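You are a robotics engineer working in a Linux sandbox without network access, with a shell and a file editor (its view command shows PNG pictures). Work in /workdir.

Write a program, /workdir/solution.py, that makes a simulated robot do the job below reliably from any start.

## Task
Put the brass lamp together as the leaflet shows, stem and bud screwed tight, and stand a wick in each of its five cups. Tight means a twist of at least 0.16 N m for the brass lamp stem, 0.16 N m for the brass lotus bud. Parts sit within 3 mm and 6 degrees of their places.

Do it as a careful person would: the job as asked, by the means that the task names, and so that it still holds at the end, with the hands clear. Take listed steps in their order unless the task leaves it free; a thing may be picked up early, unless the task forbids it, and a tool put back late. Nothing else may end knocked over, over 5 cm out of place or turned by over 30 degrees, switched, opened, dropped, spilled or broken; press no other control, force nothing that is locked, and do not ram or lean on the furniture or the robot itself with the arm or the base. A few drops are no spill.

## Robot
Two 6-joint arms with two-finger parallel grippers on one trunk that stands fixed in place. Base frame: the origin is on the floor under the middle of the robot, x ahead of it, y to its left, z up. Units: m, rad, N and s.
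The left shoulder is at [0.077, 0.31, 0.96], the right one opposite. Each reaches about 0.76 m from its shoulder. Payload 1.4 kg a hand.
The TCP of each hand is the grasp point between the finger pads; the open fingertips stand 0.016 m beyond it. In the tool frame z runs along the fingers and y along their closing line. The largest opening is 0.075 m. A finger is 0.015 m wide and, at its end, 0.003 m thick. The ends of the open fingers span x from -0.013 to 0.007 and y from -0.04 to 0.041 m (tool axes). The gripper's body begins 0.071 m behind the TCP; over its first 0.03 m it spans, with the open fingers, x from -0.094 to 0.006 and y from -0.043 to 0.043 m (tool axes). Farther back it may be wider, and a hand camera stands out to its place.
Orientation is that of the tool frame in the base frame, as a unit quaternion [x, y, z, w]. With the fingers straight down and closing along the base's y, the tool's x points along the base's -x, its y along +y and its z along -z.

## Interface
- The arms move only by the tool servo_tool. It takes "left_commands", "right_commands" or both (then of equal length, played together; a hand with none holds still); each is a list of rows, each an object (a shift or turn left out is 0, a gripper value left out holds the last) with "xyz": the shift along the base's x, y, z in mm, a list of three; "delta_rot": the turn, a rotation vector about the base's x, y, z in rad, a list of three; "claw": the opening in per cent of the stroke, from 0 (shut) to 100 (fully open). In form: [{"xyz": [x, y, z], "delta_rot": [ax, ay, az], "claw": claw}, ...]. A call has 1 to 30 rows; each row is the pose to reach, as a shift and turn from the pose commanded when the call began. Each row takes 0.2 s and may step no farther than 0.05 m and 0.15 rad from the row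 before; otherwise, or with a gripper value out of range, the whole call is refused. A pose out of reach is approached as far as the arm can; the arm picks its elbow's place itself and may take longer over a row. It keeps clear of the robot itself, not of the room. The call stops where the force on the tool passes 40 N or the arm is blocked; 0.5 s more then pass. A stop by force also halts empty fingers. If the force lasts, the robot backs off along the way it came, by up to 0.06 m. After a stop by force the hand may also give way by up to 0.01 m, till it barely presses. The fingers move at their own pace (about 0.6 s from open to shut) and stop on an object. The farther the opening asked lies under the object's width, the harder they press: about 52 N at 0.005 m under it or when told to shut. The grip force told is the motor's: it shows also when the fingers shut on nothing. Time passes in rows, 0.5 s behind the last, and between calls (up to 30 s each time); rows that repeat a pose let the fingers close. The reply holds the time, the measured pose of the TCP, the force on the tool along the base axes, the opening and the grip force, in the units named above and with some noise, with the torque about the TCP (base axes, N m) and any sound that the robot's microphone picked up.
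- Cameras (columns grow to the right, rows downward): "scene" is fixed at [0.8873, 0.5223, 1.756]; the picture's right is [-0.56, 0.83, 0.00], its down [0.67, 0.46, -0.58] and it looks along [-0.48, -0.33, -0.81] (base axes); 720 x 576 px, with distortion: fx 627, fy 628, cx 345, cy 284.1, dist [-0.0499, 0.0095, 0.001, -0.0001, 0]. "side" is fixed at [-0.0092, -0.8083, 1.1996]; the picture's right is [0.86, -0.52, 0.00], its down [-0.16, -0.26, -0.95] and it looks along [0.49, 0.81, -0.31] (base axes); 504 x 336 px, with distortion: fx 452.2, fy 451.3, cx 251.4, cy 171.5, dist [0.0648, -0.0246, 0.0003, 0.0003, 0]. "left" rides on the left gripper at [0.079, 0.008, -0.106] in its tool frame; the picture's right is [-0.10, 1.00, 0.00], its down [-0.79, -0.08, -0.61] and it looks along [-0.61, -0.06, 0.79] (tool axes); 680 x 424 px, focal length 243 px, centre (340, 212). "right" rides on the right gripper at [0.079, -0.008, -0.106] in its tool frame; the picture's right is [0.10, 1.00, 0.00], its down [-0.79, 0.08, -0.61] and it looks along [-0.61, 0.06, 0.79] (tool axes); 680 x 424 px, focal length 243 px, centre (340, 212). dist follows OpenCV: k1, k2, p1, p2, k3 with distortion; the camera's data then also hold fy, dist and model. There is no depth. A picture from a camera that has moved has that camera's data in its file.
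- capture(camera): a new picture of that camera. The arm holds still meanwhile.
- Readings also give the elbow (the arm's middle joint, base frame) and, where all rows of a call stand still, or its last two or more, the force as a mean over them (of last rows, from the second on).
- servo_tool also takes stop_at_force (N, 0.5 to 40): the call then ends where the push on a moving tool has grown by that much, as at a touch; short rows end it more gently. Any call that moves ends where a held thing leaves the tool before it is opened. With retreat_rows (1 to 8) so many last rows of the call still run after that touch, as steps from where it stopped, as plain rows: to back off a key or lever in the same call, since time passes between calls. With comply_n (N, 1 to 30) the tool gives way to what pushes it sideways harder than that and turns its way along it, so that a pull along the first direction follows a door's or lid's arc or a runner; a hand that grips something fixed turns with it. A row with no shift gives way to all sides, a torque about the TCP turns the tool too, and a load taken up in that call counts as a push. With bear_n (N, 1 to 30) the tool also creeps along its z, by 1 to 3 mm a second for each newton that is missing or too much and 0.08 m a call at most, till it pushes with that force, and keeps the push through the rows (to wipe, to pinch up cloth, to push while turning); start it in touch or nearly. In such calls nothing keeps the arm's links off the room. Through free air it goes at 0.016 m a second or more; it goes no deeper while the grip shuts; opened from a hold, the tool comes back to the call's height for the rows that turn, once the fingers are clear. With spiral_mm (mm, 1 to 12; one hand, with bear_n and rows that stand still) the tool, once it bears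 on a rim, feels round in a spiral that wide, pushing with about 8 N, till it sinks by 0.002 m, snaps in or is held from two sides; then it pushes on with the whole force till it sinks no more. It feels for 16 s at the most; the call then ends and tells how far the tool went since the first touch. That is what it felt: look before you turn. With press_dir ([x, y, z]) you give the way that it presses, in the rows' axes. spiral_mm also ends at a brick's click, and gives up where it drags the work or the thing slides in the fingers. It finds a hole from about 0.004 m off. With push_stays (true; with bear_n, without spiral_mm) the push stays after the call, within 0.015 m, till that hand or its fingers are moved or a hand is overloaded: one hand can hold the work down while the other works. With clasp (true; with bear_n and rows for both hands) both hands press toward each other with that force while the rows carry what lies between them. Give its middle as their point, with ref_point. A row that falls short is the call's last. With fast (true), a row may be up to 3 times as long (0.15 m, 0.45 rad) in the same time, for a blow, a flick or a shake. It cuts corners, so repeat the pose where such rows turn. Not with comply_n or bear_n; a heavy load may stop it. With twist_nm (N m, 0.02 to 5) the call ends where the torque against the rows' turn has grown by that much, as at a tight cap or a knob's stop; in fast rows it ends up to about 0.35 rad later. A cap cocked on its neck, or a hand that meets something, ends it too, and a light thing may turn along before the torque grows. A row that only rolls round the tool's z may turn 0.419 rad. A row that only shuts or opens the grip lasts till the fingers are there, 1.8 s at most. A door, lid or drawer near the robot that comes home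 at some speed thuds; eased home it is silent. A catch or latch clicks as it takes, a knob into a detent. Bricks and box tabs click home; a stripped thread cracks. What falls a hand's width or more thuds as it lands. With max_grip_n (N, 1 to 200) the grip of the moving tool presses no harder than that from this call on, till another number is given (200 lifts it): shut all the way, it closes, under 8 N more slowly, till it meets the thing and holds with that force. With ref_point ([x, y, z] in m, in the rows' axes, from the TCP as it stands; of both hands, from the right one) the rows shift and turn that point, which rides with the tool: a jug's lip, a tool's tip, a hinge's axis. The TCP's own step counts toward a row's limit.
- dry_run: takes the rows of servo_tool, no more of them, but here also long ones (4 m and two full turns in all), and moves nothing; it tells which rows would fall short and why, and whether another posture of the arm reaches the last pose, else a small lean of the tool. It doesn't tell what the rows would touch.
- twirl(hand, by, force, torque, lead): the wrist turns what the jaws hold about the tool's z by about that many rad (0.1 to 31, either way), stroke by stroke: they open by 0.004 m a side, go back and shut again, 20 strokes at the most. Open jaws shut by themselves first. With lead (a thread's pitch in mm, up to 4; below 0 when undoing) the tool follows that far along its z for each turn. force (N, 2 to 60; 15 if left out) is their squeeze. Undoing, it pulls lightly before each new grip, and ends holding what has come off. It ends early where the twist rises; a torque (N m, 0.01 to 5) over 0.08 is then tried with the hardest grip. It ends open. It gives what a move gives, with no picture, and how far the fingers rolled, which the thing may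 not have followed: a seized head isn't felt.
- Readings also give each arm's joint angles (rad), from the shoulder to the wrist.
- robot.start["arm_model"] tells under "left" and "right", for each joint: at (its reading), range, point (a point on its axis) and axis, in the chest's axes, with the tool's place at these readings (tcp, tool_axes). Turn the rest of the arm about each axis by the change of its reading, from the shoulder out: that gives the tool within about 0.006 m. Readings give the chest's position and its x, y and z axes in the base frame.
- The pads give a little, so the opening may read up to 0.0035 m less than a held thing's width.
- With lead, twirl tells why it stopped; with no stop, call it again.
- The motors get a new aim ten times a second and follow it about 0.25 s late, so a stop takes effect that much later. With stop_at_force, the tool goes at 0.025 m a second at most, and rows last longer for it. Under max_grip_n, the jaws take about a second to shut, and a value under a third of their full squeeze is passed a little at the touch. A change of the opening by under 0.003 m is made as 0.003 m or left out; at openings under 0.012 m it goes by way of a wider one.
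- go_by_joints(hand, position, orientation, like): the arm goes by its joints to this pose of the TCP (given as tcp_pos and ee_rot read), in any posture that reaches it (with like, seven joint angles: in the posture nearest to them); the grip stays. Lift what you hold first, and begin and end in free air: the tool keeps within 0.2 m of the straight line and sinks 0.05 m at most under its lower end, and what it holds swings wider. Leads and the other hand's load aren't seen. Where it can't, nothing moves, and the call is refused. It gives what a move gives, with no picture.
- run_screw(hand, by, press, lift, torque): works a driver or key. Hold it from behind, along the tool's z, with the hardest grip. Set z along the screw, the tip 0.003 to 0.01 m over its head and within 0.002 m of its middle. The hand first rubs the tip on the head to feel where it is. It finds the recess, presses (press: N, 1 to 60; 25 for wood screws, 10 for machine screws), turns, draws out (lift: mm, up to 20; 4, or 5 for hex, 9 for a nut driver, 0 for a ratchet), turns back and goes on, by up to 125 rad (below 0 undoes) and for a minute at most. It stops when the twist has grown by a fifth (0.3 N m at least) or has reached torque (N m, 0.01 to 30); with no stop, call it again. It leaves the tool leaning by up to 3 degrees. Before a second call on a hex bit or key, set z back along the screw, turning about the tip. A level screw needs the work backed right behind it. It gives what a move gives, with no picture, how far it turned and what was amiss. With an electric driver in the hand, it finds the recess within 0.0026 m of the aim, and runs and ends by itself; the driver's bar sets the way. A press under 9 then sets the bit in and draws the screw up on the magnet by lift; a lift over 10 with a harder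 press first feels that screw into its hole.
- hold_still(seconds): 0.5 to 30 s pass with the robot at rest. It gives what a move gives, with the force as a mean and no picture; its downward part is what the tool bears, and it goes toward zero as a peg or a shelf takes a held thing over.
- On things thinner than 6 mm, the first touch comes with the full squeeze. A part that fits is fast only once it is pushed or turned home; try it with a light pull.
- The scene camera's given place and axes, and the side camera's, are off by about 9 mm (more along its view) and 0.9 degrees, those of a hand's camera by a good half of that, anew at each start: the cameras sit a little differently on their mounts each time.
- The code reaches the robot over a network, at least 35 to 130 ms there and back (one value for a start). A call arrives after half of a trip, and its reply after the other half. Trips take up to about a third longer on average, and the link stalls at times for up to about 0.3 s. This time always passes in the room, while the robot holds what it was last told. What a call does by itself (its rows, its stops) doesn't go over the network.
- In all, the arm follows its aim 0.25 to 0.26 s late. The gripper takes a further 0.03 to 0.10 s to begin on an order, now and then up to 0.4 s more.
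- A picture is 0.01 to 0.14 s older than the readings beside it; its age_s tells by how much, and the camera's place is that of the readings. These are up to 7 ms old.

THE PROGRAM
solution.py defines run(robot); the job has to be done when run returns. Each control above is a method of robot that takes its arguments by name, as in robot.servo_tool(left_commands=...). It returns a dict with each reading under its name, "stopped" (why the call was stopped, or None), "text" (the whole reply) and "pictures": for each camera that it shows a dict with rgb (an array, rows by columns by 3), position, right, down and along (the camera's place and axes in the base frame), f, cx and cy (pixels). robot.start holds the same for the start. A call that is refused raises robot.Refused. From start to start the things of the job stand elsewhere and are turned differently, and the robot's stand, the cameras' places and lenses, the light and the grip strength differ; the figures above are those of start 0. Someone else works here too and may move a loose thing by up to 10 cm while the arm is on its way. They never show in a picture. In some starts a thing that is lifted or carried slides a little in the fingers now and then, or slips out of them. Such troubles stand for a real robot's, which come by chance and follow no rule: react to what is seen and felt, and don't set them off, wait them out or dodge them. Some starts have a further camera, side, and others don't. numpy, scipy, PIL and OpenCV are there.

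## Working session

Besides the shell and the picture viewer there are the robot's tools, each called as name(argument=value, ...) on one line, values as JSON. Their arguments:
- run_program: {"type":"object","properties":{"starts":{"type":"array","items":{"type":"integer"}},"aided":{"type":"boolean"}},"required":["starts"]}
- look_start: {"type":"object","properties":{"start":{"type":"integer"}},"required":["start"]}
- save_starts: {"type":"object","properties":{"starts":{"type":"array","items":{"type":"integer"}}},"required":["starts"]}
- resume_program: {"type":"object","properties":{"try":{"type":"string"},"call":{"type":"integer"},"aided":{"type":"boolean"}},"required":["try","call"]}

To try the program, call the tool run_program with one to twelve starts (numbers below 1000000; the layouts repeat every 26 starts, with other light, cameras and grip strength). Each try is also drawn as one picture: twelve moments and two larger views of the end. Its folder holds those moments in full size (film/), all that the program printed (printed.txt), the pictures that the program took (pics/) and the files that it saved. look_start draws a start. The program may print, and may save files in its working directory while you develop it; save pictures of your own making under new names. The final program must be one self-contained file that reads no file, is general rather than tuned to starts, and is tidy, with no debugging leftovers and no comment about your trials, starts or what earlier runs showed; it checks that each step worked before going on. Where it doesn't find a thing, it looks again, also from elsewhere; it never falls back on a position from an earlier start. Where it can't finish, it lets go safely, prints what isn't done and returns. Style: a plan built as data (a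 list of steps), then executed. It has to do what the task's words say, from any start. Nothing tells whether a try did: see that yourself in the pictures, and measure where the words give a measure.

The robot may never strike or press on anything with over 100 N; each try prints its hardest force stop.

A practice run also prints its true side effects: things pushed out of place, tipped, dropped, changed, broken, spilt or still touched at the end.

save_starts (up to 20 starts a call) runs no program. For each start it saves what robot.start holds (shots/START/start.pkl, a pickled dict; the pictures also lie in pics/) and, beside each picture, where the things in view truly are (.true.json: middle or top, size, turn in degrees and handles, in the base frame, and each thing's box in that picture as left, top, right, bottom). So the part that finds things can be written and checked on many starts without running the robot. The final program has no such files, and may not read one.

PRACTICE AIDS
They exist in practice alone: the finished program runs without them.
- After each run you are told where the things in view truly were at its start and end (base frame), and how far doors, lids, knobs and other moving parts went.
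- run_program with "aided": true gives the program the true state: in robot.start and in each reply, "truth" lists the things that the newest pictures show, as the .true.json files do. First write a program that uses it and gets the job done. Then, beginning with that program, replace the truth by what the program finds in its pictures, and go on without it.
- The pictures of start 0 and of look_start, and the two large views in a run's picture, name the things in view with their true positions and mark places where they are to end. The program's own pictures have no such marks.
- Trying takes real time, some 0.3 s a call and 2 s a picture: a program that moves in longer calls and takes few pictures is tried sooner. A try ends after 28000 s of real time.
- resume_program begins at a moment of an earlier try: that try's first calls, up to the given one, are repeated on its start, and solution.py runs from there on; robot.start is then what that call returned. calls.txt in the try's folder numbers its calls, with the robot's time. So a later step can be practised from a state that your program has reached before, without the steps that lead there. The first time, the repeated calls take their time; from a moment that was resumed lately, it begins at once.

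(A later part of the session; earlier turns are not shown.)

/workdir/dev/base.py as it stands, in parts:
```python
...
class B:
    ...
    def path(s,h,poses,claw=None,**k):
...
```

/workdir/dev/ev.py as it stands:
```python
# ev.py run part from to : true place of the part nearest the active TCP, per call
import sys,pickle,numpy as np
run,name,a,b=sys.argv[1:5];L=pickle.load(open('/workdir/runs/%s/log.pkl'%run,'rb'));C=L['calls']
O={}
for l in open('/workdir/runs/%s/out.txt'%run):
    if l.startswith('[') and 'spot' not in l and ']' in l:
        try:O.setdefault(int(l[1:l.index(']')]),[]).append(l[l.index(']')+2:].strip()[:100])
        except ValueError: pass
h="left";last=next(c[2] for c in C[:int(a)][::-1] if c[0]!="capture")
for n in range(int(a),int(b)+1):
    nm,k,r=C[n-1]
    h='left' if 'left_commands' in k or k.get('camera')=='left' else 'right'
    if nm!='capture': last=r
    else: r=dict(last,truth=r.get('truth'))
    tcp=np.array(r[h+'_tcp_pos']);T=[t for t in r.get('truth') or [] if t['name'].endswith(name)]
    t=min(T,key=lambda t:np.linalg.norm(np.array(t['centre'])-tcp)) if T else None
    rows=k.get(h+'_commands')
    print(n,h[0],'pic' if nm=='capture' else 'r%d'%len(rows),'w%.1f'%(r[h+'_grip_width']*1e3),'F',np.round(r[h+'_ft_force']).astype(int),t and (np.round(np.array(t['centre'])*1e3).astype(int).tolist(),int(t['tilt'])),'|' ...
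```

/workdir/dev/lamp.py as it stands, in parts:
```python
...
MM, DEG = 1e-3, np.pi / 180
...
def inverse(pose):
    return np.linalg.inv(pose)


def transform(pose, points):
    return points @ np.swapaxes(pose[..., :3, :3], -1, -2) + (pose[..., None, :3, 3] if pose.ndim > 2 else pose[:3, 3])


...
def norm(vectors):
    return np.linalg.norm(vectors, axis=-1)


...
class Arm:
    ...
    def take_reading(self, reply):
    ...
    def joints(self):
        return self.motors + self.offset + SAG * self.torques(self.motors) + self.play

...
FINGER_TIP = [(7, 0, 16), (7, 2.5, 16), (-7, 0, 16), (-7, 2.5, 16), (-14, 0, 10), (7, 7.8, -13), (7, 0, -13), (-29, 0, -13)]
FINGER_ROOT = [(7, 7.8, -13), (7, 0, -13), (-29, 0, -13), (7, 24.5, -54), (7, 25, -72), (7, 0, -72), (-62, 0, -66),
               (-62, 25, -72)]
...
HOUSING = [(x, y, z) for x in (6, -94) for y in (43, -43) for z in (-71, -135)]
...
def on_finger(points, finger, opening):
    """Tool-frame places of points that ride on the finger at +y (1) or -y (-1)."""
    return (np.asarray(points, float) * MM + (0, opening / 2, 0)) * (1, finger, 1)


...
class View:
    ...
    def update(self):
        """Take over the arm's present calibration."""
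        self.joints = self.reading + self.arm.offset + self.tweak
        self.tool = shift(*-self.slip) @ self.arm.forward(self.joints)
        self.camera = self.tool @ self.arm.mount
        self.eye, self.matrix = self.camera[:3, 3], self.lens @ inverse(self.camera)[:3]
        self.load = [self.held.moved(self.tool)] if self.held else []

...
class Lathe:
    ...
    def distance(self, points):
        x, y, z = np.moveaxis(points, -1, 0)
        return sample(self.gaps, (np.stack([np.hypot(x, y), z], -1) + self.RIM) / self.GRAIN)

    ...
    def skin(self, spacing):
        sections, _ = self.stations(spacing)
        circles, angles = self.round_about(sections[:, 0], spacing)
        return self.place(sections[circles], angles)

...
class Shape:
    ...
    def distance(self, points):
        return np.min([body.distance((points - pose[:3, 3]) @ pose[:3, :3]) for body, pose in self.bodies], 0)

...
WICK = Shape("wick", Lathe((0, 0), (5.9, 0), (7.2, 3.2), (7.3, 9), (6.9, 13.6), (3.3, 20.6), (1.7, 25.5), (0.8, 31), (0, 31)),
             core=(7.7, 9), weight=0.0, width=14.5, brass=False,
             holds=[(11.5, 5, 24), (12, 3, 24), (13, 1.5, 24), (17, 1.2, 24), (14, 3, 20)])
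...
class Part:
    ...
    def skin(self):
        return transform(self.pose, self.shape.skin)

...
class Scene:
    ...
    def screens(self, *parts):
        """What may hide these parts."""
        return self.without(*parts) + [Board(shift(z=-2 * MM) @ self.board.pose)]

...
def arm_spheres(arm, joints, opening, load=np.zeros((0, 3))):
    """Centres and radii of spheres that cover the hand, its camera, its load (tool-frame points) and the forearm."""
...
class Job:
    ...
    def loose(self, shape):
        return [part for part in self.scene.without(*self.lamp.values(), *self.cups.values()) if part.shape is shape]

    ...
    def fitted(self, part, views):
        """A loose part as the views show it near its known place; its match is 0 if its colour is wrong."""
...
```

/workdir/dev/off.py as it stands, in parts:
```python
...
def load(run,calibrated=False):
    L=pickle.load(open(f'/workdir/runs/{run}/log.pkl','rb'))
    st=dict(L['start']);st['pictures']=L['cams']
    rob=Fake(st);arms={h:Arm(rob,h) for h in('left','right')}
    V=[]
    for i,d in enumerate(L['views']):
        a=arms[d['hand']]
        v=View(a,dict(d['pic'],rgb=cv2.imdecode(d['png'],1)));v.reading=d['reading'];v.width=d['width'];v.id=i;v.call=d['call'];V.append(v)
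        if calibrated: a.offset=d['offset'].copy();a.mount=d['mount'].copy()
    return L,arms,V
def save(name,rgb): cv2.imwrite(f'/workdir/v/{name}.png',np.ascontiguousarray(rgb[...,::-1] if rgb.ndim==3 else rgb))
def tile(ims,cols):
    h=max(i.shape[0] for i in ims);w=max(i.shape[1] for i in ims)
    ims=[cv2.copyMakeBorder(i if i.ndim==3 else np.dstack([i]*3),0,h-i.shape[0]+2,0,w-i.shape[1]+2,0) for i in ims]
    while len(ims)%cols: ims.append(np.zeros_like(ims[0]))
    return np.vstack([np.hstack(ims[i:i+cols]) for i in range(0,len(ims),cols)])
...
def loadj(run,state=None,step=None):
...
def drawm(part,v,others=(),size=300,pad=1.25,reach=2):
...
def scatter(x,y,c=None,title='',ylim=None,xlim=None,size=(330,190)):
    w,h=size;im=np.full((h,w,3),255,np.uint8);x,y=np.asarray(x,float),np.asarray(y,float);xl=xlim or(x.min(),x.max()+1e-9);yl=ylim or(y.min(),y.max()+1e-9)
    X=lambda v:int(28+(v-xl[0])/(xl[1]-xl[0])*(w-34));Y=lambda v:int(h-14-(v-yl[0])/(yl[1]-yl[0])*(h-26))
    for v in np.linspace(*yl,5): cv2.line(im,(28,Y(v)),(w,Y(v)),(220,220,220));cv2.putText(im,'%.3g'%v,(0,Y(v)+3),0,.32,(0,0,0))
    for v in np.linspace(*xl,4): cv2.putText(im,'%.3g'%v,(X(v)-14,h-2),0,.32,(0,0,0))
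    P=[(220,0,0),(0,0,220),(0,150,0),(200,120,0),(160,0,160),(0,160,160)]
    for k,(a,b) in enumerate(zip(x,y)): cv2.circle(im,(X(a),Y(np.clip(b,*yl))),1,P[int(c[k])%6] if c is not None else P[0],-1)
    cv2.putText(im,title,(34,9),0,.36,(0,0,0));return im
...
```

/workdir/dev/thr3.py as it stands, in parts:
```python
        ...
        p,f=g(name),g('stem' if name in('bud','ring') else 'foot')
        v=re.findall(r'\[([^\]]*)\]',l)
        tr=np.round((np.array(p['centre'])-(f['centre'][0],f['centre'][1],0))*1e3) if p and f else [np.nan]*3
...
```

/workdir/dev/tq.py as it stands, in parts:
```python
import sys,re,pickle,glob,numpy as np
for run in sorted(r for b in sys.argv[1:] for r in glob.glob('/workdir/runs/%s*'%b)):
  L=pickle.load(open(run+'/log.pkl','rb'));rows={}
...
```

```bash
cd /workdir/dev && export OMP_NUM_THREADS=1 && cat > /tmp/a.py <<'E'
import sys;sys.path.insert(0,'/workdir/dev')
from off import *
from scipy.spatial import ConvexHull
L,job,V=loadj('024_start19',step=12);arm=job.arms[1];C=L['calls']
for n in(713,714,725,726):
    if C[n-1][0]=='capture':continue
    arm.take_reading(C[n-1][2]);T=arm.pose;print(n,T[:3,3],T[:3,2],T[:3,0])
    bodies={'tip%d'%f:on_finger(FINGER_TIP,f,arm.width) for f in(1,-1)};bodies.update({'root%d'%f:on_finger(FINGER_ROOT,f,arm.width) for f in(1,-1)});bodies['housing']=np.array(HOUSING)*MM
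    cen,rad=arm_spheres(arm,arm.joints[None],arm.width+.01)
    for p in job.scene.parts:
        pts=transform(inverse(T),p.skin);d={k:(pts@ConvexHull(b).equations[:,:3].T+ConvexHull(b).equations[:,3]).max(1).min()*1e3 for k,b in bodies.items()}
        k=min(d,key=d.get)
        if d[k]<15: print('    ',p.shape.name,p.middle,k,'%.1f'%d[k],'spheres %.1f'%((p.distance(cen[0])-rad).min()*1e3),pts[p.skin[:,2].argmax()]*1e3)
save('a',tile([v.rgb for v in V[201:202]+V[204:206]],3))
E
python /tmp/a.py; python ev.py 024_start19 wick 724 740
```

```text
713 [0.431 0.274 0.934] [ 0.991  0.13  -0.014] [-0.017  0.017 -1.   ]
     ring [0.424 0.233 0.914] tip-1 10.9 spheres 7.3 [ 11.291 -37.034  -4.493]
     bud [0.426 0.233 0.948] root-1 12.5 spheres 6.9 [-38.904 -39.432 -10.448]
     wick [0.385 0.209 0.924] housing 12.8 spheres 10.2 [ -5.665 -58.587 -54.719]
     wick [0.389 0.263 0.924] root-1 -1.4 spheres 3.0 [ -4.934  -5.191 -43.597]
714 [0.432 0.276 0.934] [ 0.991  0.131 -0.002] [-0.006  0.034 -0.999]
     ring [0.424 0.233 0.914] tip-1 10.4 spheres 7.4 [ 10.065 -38.637  -5.18 ]
     bud [0.426 0.233 0.948] root-1 13.7 spheres 7.8 [-40.233 -40.245 -10.495]
     wick [0.385 0.209 0.924] housing 13.3 spheres 10.1 [ -7.864 -59.85  -55.212]
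     wick [0.389 0.263 0.924] root-1 -2.8 spheres 1.0 [ -6.159  -6.488 -44.034]
725 [0.431 0.273 0.924] [ 0.99   0.138 -0.007] [-0.006 -0.01  -1.   ]
     stem [0.425 0.233 0.87 ] root-1 13.2 spheres 11.8 [ -9.198 -39.261  -9.534]
     ring [0.424 0.233 0.914] tip1 1.0 spheres -0.2 [  1.959 -36.134  -4.601]
     bud [0.426 0.233 0.948] root-1 12.5 spheres 7.0 [-48.189 -39.904 -10.231]
     wick [0.385 0.209 0.924] housing 11.2 spheres 7.5 [-14.738 -57.731 -54.895]
     wick [0.389 0.263 0.924] root-1 -2.8 spheres 1.6 [-15.439  -4.432 -43.314]
726 [0.431 0.273 0.924] [ 0.99   0.138 -0.007] [-0.005 -0.011 -1.   ]
     stem [0.425 0.233 0.87 ] tip-1 13.8 spheres 12.3 [ -8.617 -39.268  -9.492]
     ring [0.424 0.233 0.914] tip1 1.5 spheres 0.3 [  2.54  -36.132  -4.564]
     bud [0.426 0.233 0.948] root-1 12.5 spheres 6.7 [-47.608 -39.941 -10.168]
     wick [0.385 0.209 0.924] housing 11.2 spheres 7.5 [-14.165 -57.737 -54.851]
     wick [0.389 0.263 0.924] root-1 -2.8 spheres 1.6 [-14.903  -4.441 -43.265]
724 r r11 w13.3 F [0 0 1] ([446, 278, 933], 1) | approach [-0.6 -0.2  0.3 -2.1  0.4  2.8]
725 r r4 w13.3 F [ 0 -1  1] ([392, 267, 924], 0) | down [-0.7 -0.8 -1.2  0.3  2.6  0.7] rise 0.0
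726 r r1 w13.3 F [-1  0 -2] ([392, 267, 924], 0) | 
727 r r1 w23.4 F [0 0 1] ([392, 267, 924], 0) | 
728 r r9 w23.4 F [ 1  5 -1] ([392, 267, 924], 0) | 
729 r pic w23.4 F [ 1  5 -1] ([392, 267, 924], 0) | move right [0.3825 0.2601 0.9863] 3
730 r r13 w23.4 F [ 0  1 -1] ([392, 267, 924], 0) | 
731 r pic w23.4 F [ 0  1 -1] ([392, 267, 924], 0) | lamp [ 1.7 -1.2  1.1  2.3  0.9 -1.7] match 0.79 [205, 206] ; ring [-0.9  1.1  0.3  7.7  3.2  0.8] match 0.92 ; seat wick [ 0.5 -1.   1.1] tilt 7.5 mat
732 r r30 w23.4 F [4 0 1] ([437, 191, 924], 0) | 
733 r r19 w23.4 F [ 1 -1  2] ([437, 191, 924], 0) | move left [0.4609 0.2462 0.9816] 3
734 l r26 w33.8 F [ 0 -1  2] ([474, 232, 924], 0) | 
735 l pic w33.8 F [ 0 -1  2] ([474, 232, 924], 0) | move left [0.4656 0.2453 1.0156] 2
736 l r17 w33.8 F [3 0 1] ([474, 232, 924], 0) | 
737 l pic w33.8 F [3 0 1] ([474, 232, 924], 0) | move left [0.4766 0.2609 1.0007] 2
738 l r22 w33.8 F [1 0 2] ([474, 232, 924], 0) | 
739 l r4 w33.8 F [-1  1  1] ([474, 232, 924], 0) | 
740 l pic w33.8 F [-1  1  1] ([474, 232, 924], 0) | lamp [ 0.3  0.9 -1.2  0.4  0.7 -0.3] match 0.83 [207, 208, 209] ; ring [-1.   0.7  1.3 -4.4 -2.8 -2.5] match 0.91 ; seat wick [-0.3 -1.5  1.4] tilt 0.
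```

View /workdir/v/a.png

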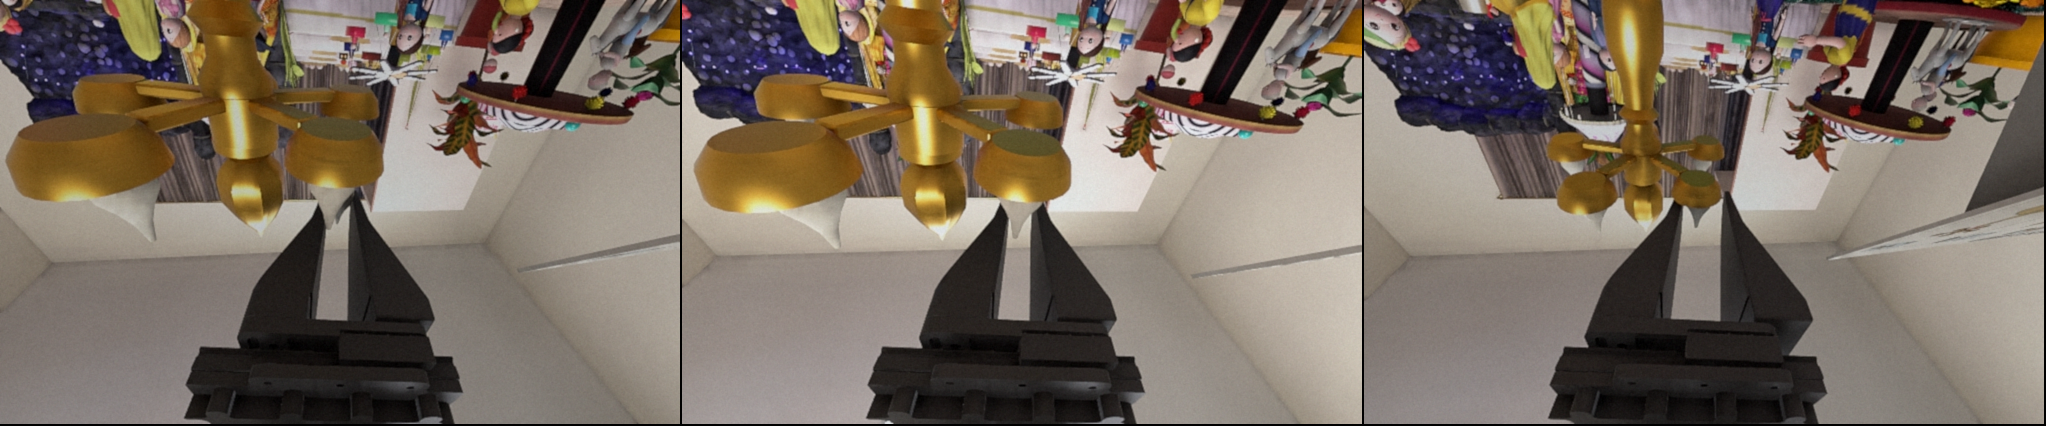

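```bash
cd /workdir/runs && for p in wick bud stem ring dish; do echo $p; cat 02[34]_*/out.txt | grep "refind $p" | sed 's/.*match \([0-9.]*\) colour.*/\1/' | sort -n | awk '{b=int($1*20)/20; c[b]++} END{for(k in c) printf "%.2f:%d ",k,c[k]; print ""}' | tr ' ' '\n' | sort -n | tr '\n' ' '; echo; done; for r in 024_start1 024_start5 024_start19 024_start22 024_start35 024_start40 023_start2 023_start8 023_start9 023_start12 023_start14 023_start20; do grep "refind" $r/out.txt | awk '{for(i=1;i<=NF;i++) if($i=="match" && $(i+1)<0.8) print}' | cut -c1-150; done;  cat 024_*/out.txt | grep -E "^   wick" | awk '{print $NF}' | sort -n | tr '\n' ' '
```

```text
wick
 0.25:2 0.30:3 0.35:3 0.40:5 0.45:6 0.50:13 0.55:9 0.60:11 0.65:10 0.70:4 0.75:5 0.80:8 0.85:22 0.90:99 0.95:57 
bud
 0.15:2 0.20:1 0.30:1 0.50:1 0.55:1 0.70:2 0.75:1 0.80:1 0.85:6 0.90:24 0.95:22 
stem
 0.10:1 0.20:1 0.25:1 0.35:1 0.60:1 0.70:2 0.85:6 0.90:27 0.95:5 
ring
 0.10:2 0.15:1 0.85:1 0.90:31 0.95:2 
dish
 0.80:1 0.90:5 0.95:30 
[578] refind wick [   0.6   -1.6    2.6   39.1 -294.7    0.7] tilt 17 match 0.71 colour 0.92 [166, 167]
[583] refind wick [   1.6   -0.3    1.3  -45.1 -228.9    0.6] tilt 14 match 0.68 colour 0.88 [166, 167, 168, 169]
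[375] refind bud [   0.3    0.7    4.8 -187.4   -1.1   39.9] tilt 100 match 0.15 colour 0.44 [111, 112]
[250] refind bud [-1.7  0.1 -4.2 19.8  0.8 -5.8] tilt 89 match 0.72 colour 0.73 [77, 78, 79]
[521] refind wick [  7.3  -1.4  -3.8  -3.  -43.4  -1.3] tilt 40 match 0.63 colour 0.69 [154, 155, 156]
[587] refind wick [  -2.9   -3.4   -4.6 3014.1  419.7  678.4] tilt 107 match 0.77 colour 0.99 [172, 173]
[250] refind bud [  1.3   7.1   3.7  12.5  -4.9 232.8] tilt 87 match 0.22 colour 0.35 [79, 80]
[255] refind bud [ -1.   -0.   -0.4 -28.9 -31.1  30.4] tilt 89 match 0.30 colour 0.22 [79, 80, 81, 82]
[74] refind stem [ 0.5 -2.2  1.  10.  -3.7  2.8] tilt 1 match 0.72 colour 0.73 [26, 27]
[228] refind bud [ -3.6  -1.8  -6.3 133.3  47.4 -17.9] tilt 82 match 0.56 colour 0.69 [68, 69, 70]
[242] refind bud [-1.8 -3.3 -1.  12.7  4.2  6.7] tilt 90 match 0.74 colour 0.84 [73, 74, 75]
[299] refind bud [-3.8  1.1 -0.4  5.   5.2 -2.8] tilt 91 match 0.76 colour 0.86 [87, 88, 89]
[520] refind wick [  -1.7   -7.5   -8.9    1.7  227.9 -123. ] tilt 83 match 0.76 colour 0.89 [139, 140]
[494] refind wick [  5.1   1.8  -4.9 -42.3   1.2 -32.6] tilt 38 match 0.65 colour 0.75 [143, 144]
[496] refind wick [  2.5  -2.5   1.9   0.9 -55.6   2.5] tilt 41 match 0.63 colour 0.68 [143, 144, 145]
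[641] refind wick [  5.9  -5.7  -2.5  36.6 -23.8 166.5] tilt 98 match 0.48 colour 0.68 [182, 183]
[649] refind wick [  2.4  -3.4   0.  189.2  28.7 490.2] tilt 105 match 0.60 colour 0.54 [184, 185]
[657] refind wick [   -2.3   -12.1     0.3  2254.4  -885.  -1720. ] tilt 100 match 0.71 colour 0.82 [186, 187]
[666] refind wick [   3.4   -8.6    1.9 -118.6   97.8  158.1] tilt 108 match 0.60 colour 0.65 [188, 189]
[675] refind wick [ -1.9  -1.7   2.4 -13.7  10.2 -10.4] tilt 37 match 0.75 colour 0.83 [190, 191]
[75] refind stem [ 1.5  0.4 -0.9 -1.9  1.5  0.7] tilt 0 match 0.70 colour 0.78 [26, 27, 28]
[263] refind ring [ 0.3  3.5 -1.  -5.4 -2.3 -1.6] tilt 0 match 0.11 colour 0.11 [79, 80]
[856] refind wick [  -3.2   -3.2   -0.9 -166.3  257.3    1.6] tilt 17 match 0.65 colour 0.69 [245, 246]
[880] refind wick [ -22.9    5.5    6.5  326.3 -147.1  455.4] tilt 103 match 0.55 colour 0.12 [250, 251]
[955] refind wick [  0.3   0.8  -2.6 -29.  -73.4  -2.1] tilt 5 match 0.45 colour 0.81 [269, 270]
[966] refind wick [ -3.1   1.6   6.2  16.3 294.4 -21.7] tilt 87 match 0.71 colour 0.76 [271, 272]
[970] refind wick [  1.5   0.4  -1.9  -1.2 -31.6  -1.4] tilt 85 match 0.69 colour 0.82 [271, 272, 273]
[149] refind stem [  1.4   0.4  -0.9  11.4 -32.1  -0.7] tilt 2 match 0.38 colour 0.21 [49, 50]
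[722] refind wick [   3.7   -5.3   -8.4  -10.9 -315.1  261.8] tilt 73 match 0.73 colour 0.74 [213, 214]
[767] refind wick [  1.7   1.4  -3.8   3.6  18.7 189.1] tilt 92 match 0.63 colour 0.08 [225, 226]
[856] refind wick [-2.  -0.3  0.2 -1.7  0.2 -0.1] tilt 0 match 0.31 colour 0.93 [251, 252]
[864] refind wick [ -3.7  -3.6   6.4 159.5 133.8 340.6] tilt 104 match 0.35 colour 0.80 [253, 254]
[872] refind wick [-0.8 -1.   1.3 -7.  -7.3  0.6] tilt 0 match 0.69 colour 0.99 [255, 256]
[874] refind wick [ 1.   0.3  1.2 -0.3 -0.6 -1.7] tilt 0 match 0.75 colour 0.99 [255, 256, 257]
0.71 0.78 0.78 0.80 0.81 0.83 0.84 0.85 0.85 0.86 0.86 0.87 0.87 0.87 0.87 0.88 0.88 0.89 0.89 0.89 0.90 0.90 0.90 0.90 0.90 0.90 0.91 0.91 0.91 0.92 0.92 0.93 0.93 0.93 0.93 0.93 0.93 0.93 0.94 0.95 
```

```bash
cd /workdir/dev && export OMP_NUM_THREADS=1 && grep -n -E "refind wick.*match 0\.[4-7]" ../runs/024_start{1,5,19,22,35,40}/out.txt | cut -c1-160; grep -A6 -E "^\[(578|583)\]" ../runs/024_start1/out.txt | grep -v move | cut -c1-150 | head -20; python ev.py 024_start1 wick 575 590 | cut -c1-170
```

```text
../runs/024_start19/out.txt:480:[578] refind wick [   0.6   -1.6    2.6   39.1 -294.7    0.7] tilt 17 match 0.71 colour 0.92 [166, 167]
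../runs/024_start19/out.txt:483:[583] refind wick [   1.6   -0.3    1.3  -45.1 -228.9    0.6] tilt 14 match 0.68 colour 0.88 [166, 167, 168, 169]
../runs/024_start35/out.txt:394:[521] refind wick [  7.3  -1.4  -3.8  -3.  -43.4  -1.3] tilt 40 match 0.63 colour 0.69 [154, 155, 156]
../runs/024_start35/out.txt:461:[587] refind wick [  -2.9   -3.4   -4.6 3014.1  419.7  678.4] tilt 107 match 0.77 colour 0.99 [172, 173]
[585] refind wick [-1.1 -0.   0.9 -0.3  3.7 -0. ] tilt 0 match 0.92 colour 0.99 [173, 174]
[585] route wick left 2.7 [ 0.224 -0.129 -0.966 -0.003  0.002  0.025] 24 
[587] refind wick [ 1.3 -0.1  1.   0.5 -1.5 -1.5] tilt 0 match 0.95 colour 0.99 [173, 174, 175]
[588] approach [ 0.3  0.7 -0.5 -0.  -1.3 -0.5]
[589] gripped wick 13.9 [-0.1 -0.8 -0.6  0.3  1.6  0.6]
575 l r4 w13.3 F [0 0 0] ([421, 258, 924], 0) | down [-1.1  0.2 -0.3  1.   4.1  2.5] rise 0.0
576 l r1 w13.3 F [-1 -1 -1] ([421, 258, 924], 0) | 
577 l r1 w23.4 F [-1  0 -1] ([421, 259, 924], 0) | 
578 l r9 w23.4 F [ 0  0 -1] ([421, 259, 924], 0) | 
579 l pic w23.4 F [ 0  0 -1] ([421, 259, 924], 0) | move left [0.4424 0.2483 1.0078] 2
580 l r13 w23.4 F [-4  1 -2] ([421, 259, 924], 0) | 
581 l pic w23.4 F [-4  1 -2] ([421, 259, 924], 0) | lamp [ 0.2  0.2  0.4  6.8 -2.4 -0.3] match 0.90 [171, 172] ; ring [-2.2 -0.   1.9  1.9  2.  -4.2] match 0.89 ; seat wi
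582 l r14 w23.4 F [1 0 1] ([338, 105, 779], 0) | 
583 l pic w23.4 F [1 0 1] ([338, 105, 779], 0) | move left [0.374  0.0838 0.8087] 2
584 l r13 w23.4 F [-4  1  0] ([338, 105, 779], 0) | 
585 l pic w23.4 F [-4  1  0] ([338, 105, 779], 0) | refind wick [-1.1 -0.   0.9 -0.3  3.7 -0. ] tilt 0 match 0.92 colour 0.99 [173, 174] ; route wick left 2.7 [ 0.224 -0.
586 l r10 w23.4 F [ 2 -1  0] ([338, 105, 779], 0) | 
587 l pic w23.4 F [ 2 -1  0] ([338, 105, 779], 0) | refind wick [ 1.3 -0.1  1.   0.5 -1.5 -1.5] tilt 0 match 0.95 colour 0.99 [173, 174, 175]
588 l r15 w23.4 F [-1  0  0] ([338, 105, 779], 0) | approach [ 0.3  0.7 -0.5 -0.  -1.3 -0.5]
589 l r1 w13.9 F [-2  1  0] ([337, 104, 780], 2) | gripped wick 13.9 [-0.1 -0.8 -0.6  0.3  1.6  0.6]
590 l r1 w13.9 F [0 1 0] ([337, 104, 780], 2) | 
```

```bash
cd /workdir/dev && export OMP_NUM_THREADS=1 && sed -n 478,492p ../runs/024_start19/out.txt | cut -c1-170; sed -n 388,404p ../runs/024_start35/out.txt | cut -c1-170;  sed -n 456,468p ../runs/024_start35/out.txt | cut -c1-170; cat > /tmp/a.py <<'E'
import sys;sys.path.insert(0,'/workdir/dev')
from off import *
ims=[]
for run,step,ids,c in(('024_start19',9,[166,167,168,169],(.525,-.128,.769)),('024_start35',8,[154,155,156],(.625,-.336,.768)),('024_start35',9,[172,173,174],(.361,-.21,.756))):
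    L,job,V=loadj(run,step=step);p=min(job.loose(WICK),key=lambda p:norm(p.middle-c));print(p.middle,p.tilt/DEG,p.match,[(t['centre'],t['tilt'],t['yaw']) for t in V[ids[0]].truth if 'wick' in t['name'] and norm(np.array(t['centre'])-c)<.03])
    f=job.fitted(p,[V[i] for i in ids]);print(f.middle,f.tilt/DEG,f.match)
    ims+=[drawm(f,V[i],job.scene.screens(p),size=240,pad=1.8) for i in ids]
save('a',tile(ims,5))
E
python /tmp/a.py
```

```text
[573] move right [ 0.5089 -0.1462  0.8348] 2
[576] move right [ 0.4995 -0.1236  0.8408] 2
[578] refind wick [   0.6   -1.6    2.6   39.1 -294.7    0.7] tilt 17 match 0.71 colour 0.92 [166, 167]
[578] move right [ 0.5041 -0.1449  0.8556] 2
[581] move right [ 0.4823 -0.1375  0.8215] 2
[583] refind wick [   1.6   -0.3    1.3  -45.1 -228.9    0.6] tilt 14 match 0.68 colour 0.88 [166, 167, 168, 169]
[583] spot wick [ 0.5246 -0.1296  0.7665] 0.31 0.62 34 0.80
[583] spot wick [ 0.4721 -0.1621  0.769 ] 0.19 0.44 104 0.84
[583] spot wick [ 0.4996 -0.0121  0.7765] 0.15 0.58 95 0.98
[583] spot wick [ 0.4996 -0.0246  0.779 ] 0.15 0.56 87 0.83
[583] spot wick [ 0.4921 -0.0771  0.7715] 0.14 0.45 0 0.91
[583] spot wick [ 0.4146 -0.2071  0.7715] 0.14 0.42 41 0.98
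[583] spot wick [ 0.5046 -0.0646  0.769 ] 0.12 0.51 0 0.79
[583] route wick left 7.4 [ 0.492 -0.087 -0.866 -0.004  0.001  0.032] 24 
[583] move right [ 0.15 -0.56  1.07] 2
[514] STEP stand wick 1 in a cup t=865.2
[514] move right [ 0.611  -0.3398  0.8244] 3
[516] move right [ 0.5948 -0.3287  0.8493] 2
[519] refind wick [ 0.3 -0.9  2.5 -4.6 25.3 -4.3] tilt 37 match 0.85 colour 0.80 [154, 155]
[519] route wick right 7.7 [ 0.     0.    -1.    -0.     0.     0.022] 24 relay
[519] move right [ 0.5857 -0.3435  0.8168] 2
[521] refind wick [  7.3  -1.4  -3.8  -3.  -43.4  -1.3] tilt 40 match 0.63 colour 0.69 [154, 155, 156]
[521] spot wick [ 0.6227 -0.3445  0.7665] 0.31 0.74 38 0.84
[521] spot wick [ 0.5702 -0.3195  0.769 ] 0.26 0.26 0 0.88
[521] spot wick [ 0.6552 -0.422   0.774 ] 0.16 0.57 29 0.78
[521] spot wick [ 0.6077 -0.382   0.7565] 0.15 0.42 0 0.82
[521] spot wick [ 0.5577 -0.3245  0.779 ] 0.13 0.24 40 0.95
[521] spot wick [ 0.5327 -0.432   0.754 ] 0.13 0.54 99 0.91
[521] spot wick [ 0.6177 -0.2945  0.754 ] 0.13 0.57 79 0.97
[522] approach [-0.8 -0.6  0.2  1.7  2.3 -0.3]
[523] gripped wick 13.6 [ 2.9  0.5  1.4 -1.9 -8.1  0.5]
[525] move right [ 0.4121 -0.1593  0.8258] 2
[583] seat wick [0.  0.1 1.1] tilt 0.2 match 0.96 [169, 170, 171]
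[583] checkpoint s9
[583] STEP stand wick 2 in a cup t=None
[583] move left [ 0.3102 -0.1849  0.8205] 2
[585] move left [ 0.3122 -0.1917  0.7999] 3
[587] refind wick [  -2.9   -3.4   -4.6 3014.1  419.7  678.4] tilt 107 match 0.77 colour 0.99 [172, 173]
[587] route wick right 28.8 [ 0.966 -0.     0.259 -0.013  0.     0.005] 24 relay
[587] move left [0.15 0.56 1.07] 4
[590] move right [ 0.3564 -0.2157  0.815 ] 2
[592] refind wick [  3.7   4.3   3.4  -2.6 142.  -54. ] tilt 99 match 0.86 colour 0.99 [172, 173, 174]
[593] approach [-0.6 -0.3 -1.   0.5  4.  -3. ]
[594] gripped wick 13.6 [-0.2  0.1  0.7 -0.9 -2.4  3. ]
[596] move right [ 0.4073 -0.0779  0.8249] 2
[ 0.525 -0.13   0.769] 0.21275045699830067 0.7115208811571642 [([0.525, -0.128, 0.769], 22, 61.0)]
[ 0.523 -0.129  0.769] 13.548254689940498 0.6846472065125649
[ 0.62  -0.344  0.769] 38.62021643308386 0.9338142376655161 [([0.625, -0.336, 0.768], 36, 74.0)]
[ 0.622 -0.346  0.769] 37.070423072026536 0.6982152075532341
[ 0.355 -0.215  0.757] 97.92241430261089 0.8509693230897923 [([0.361, -0.21, 0.756], 99, 76.0)]
[ 0.356 -0.214  0.755] 98.6559517188166 0.8748155137058445
```

View /workdir/v/a.png

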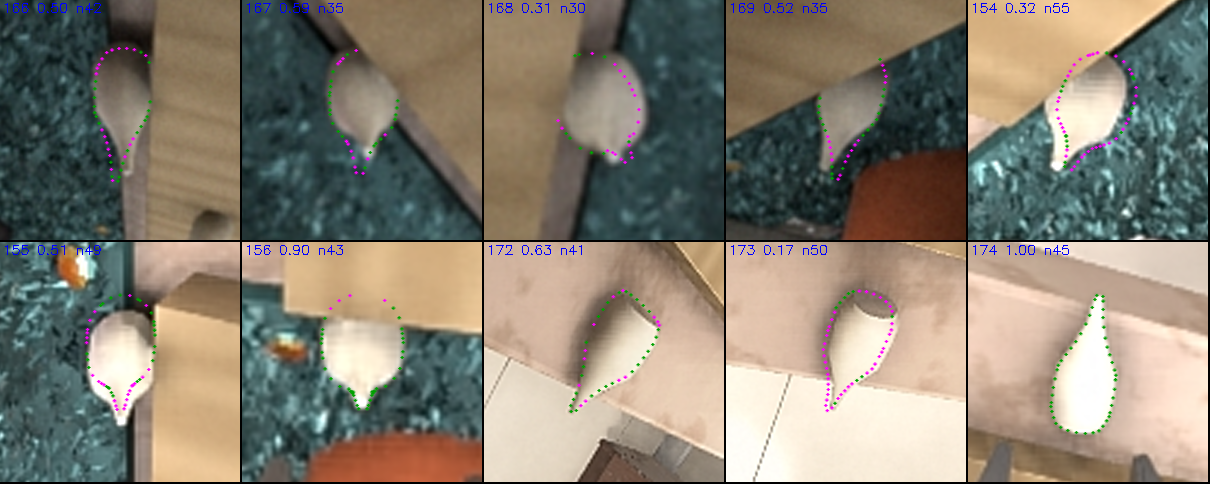

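```bash
cd /workdir/dev && export OMP_NUM_THREADS=1 && cat > sp.py <<'E'
from off import *
import re
name=sys.argv[1];A=[]
for run in sorted(r for b in sys.argv[2:] for r in glob.glob('/workdir/runs/%s*'%b)):
    L=pickle.load(open(run+'/log.pkl','rb'));C=L['calls']
    for l in open(run+'/out.txt'):
        if 'spot '+name not in l: continue
        n=int(l[1:l.index(']')]);v=re.findall(r'\[([^\]]*)\]',l);c=np.array(v[1].split(),float);r=[float(x) for x in l[l.rindex(']')+1:].split()]
        T=[t for m in (range(1,n+1) if n<40 else range(n-8,n+1)) for t in C[m-1][2].get('truth') or [] if t['name'].endswith(name)]
        d=min([norm(np.array(t['centre'])-c) for t in T]+[1]);A.append([d,n,*r])
A=np.array(A);A=A[A[:,5]>.6];t=A[:,0]<(.02 if name!='stem' else .035)
save('a',tile([scatter(A[k,2],A[k,3],t[k]*1,'score/match',(.3,1),(0.1,.6),(600,400)) for k in(A[:,1]<40,A[:,1]>=40)],2))
E
python sp.py wick 023 024
```

```text
(no output)
```

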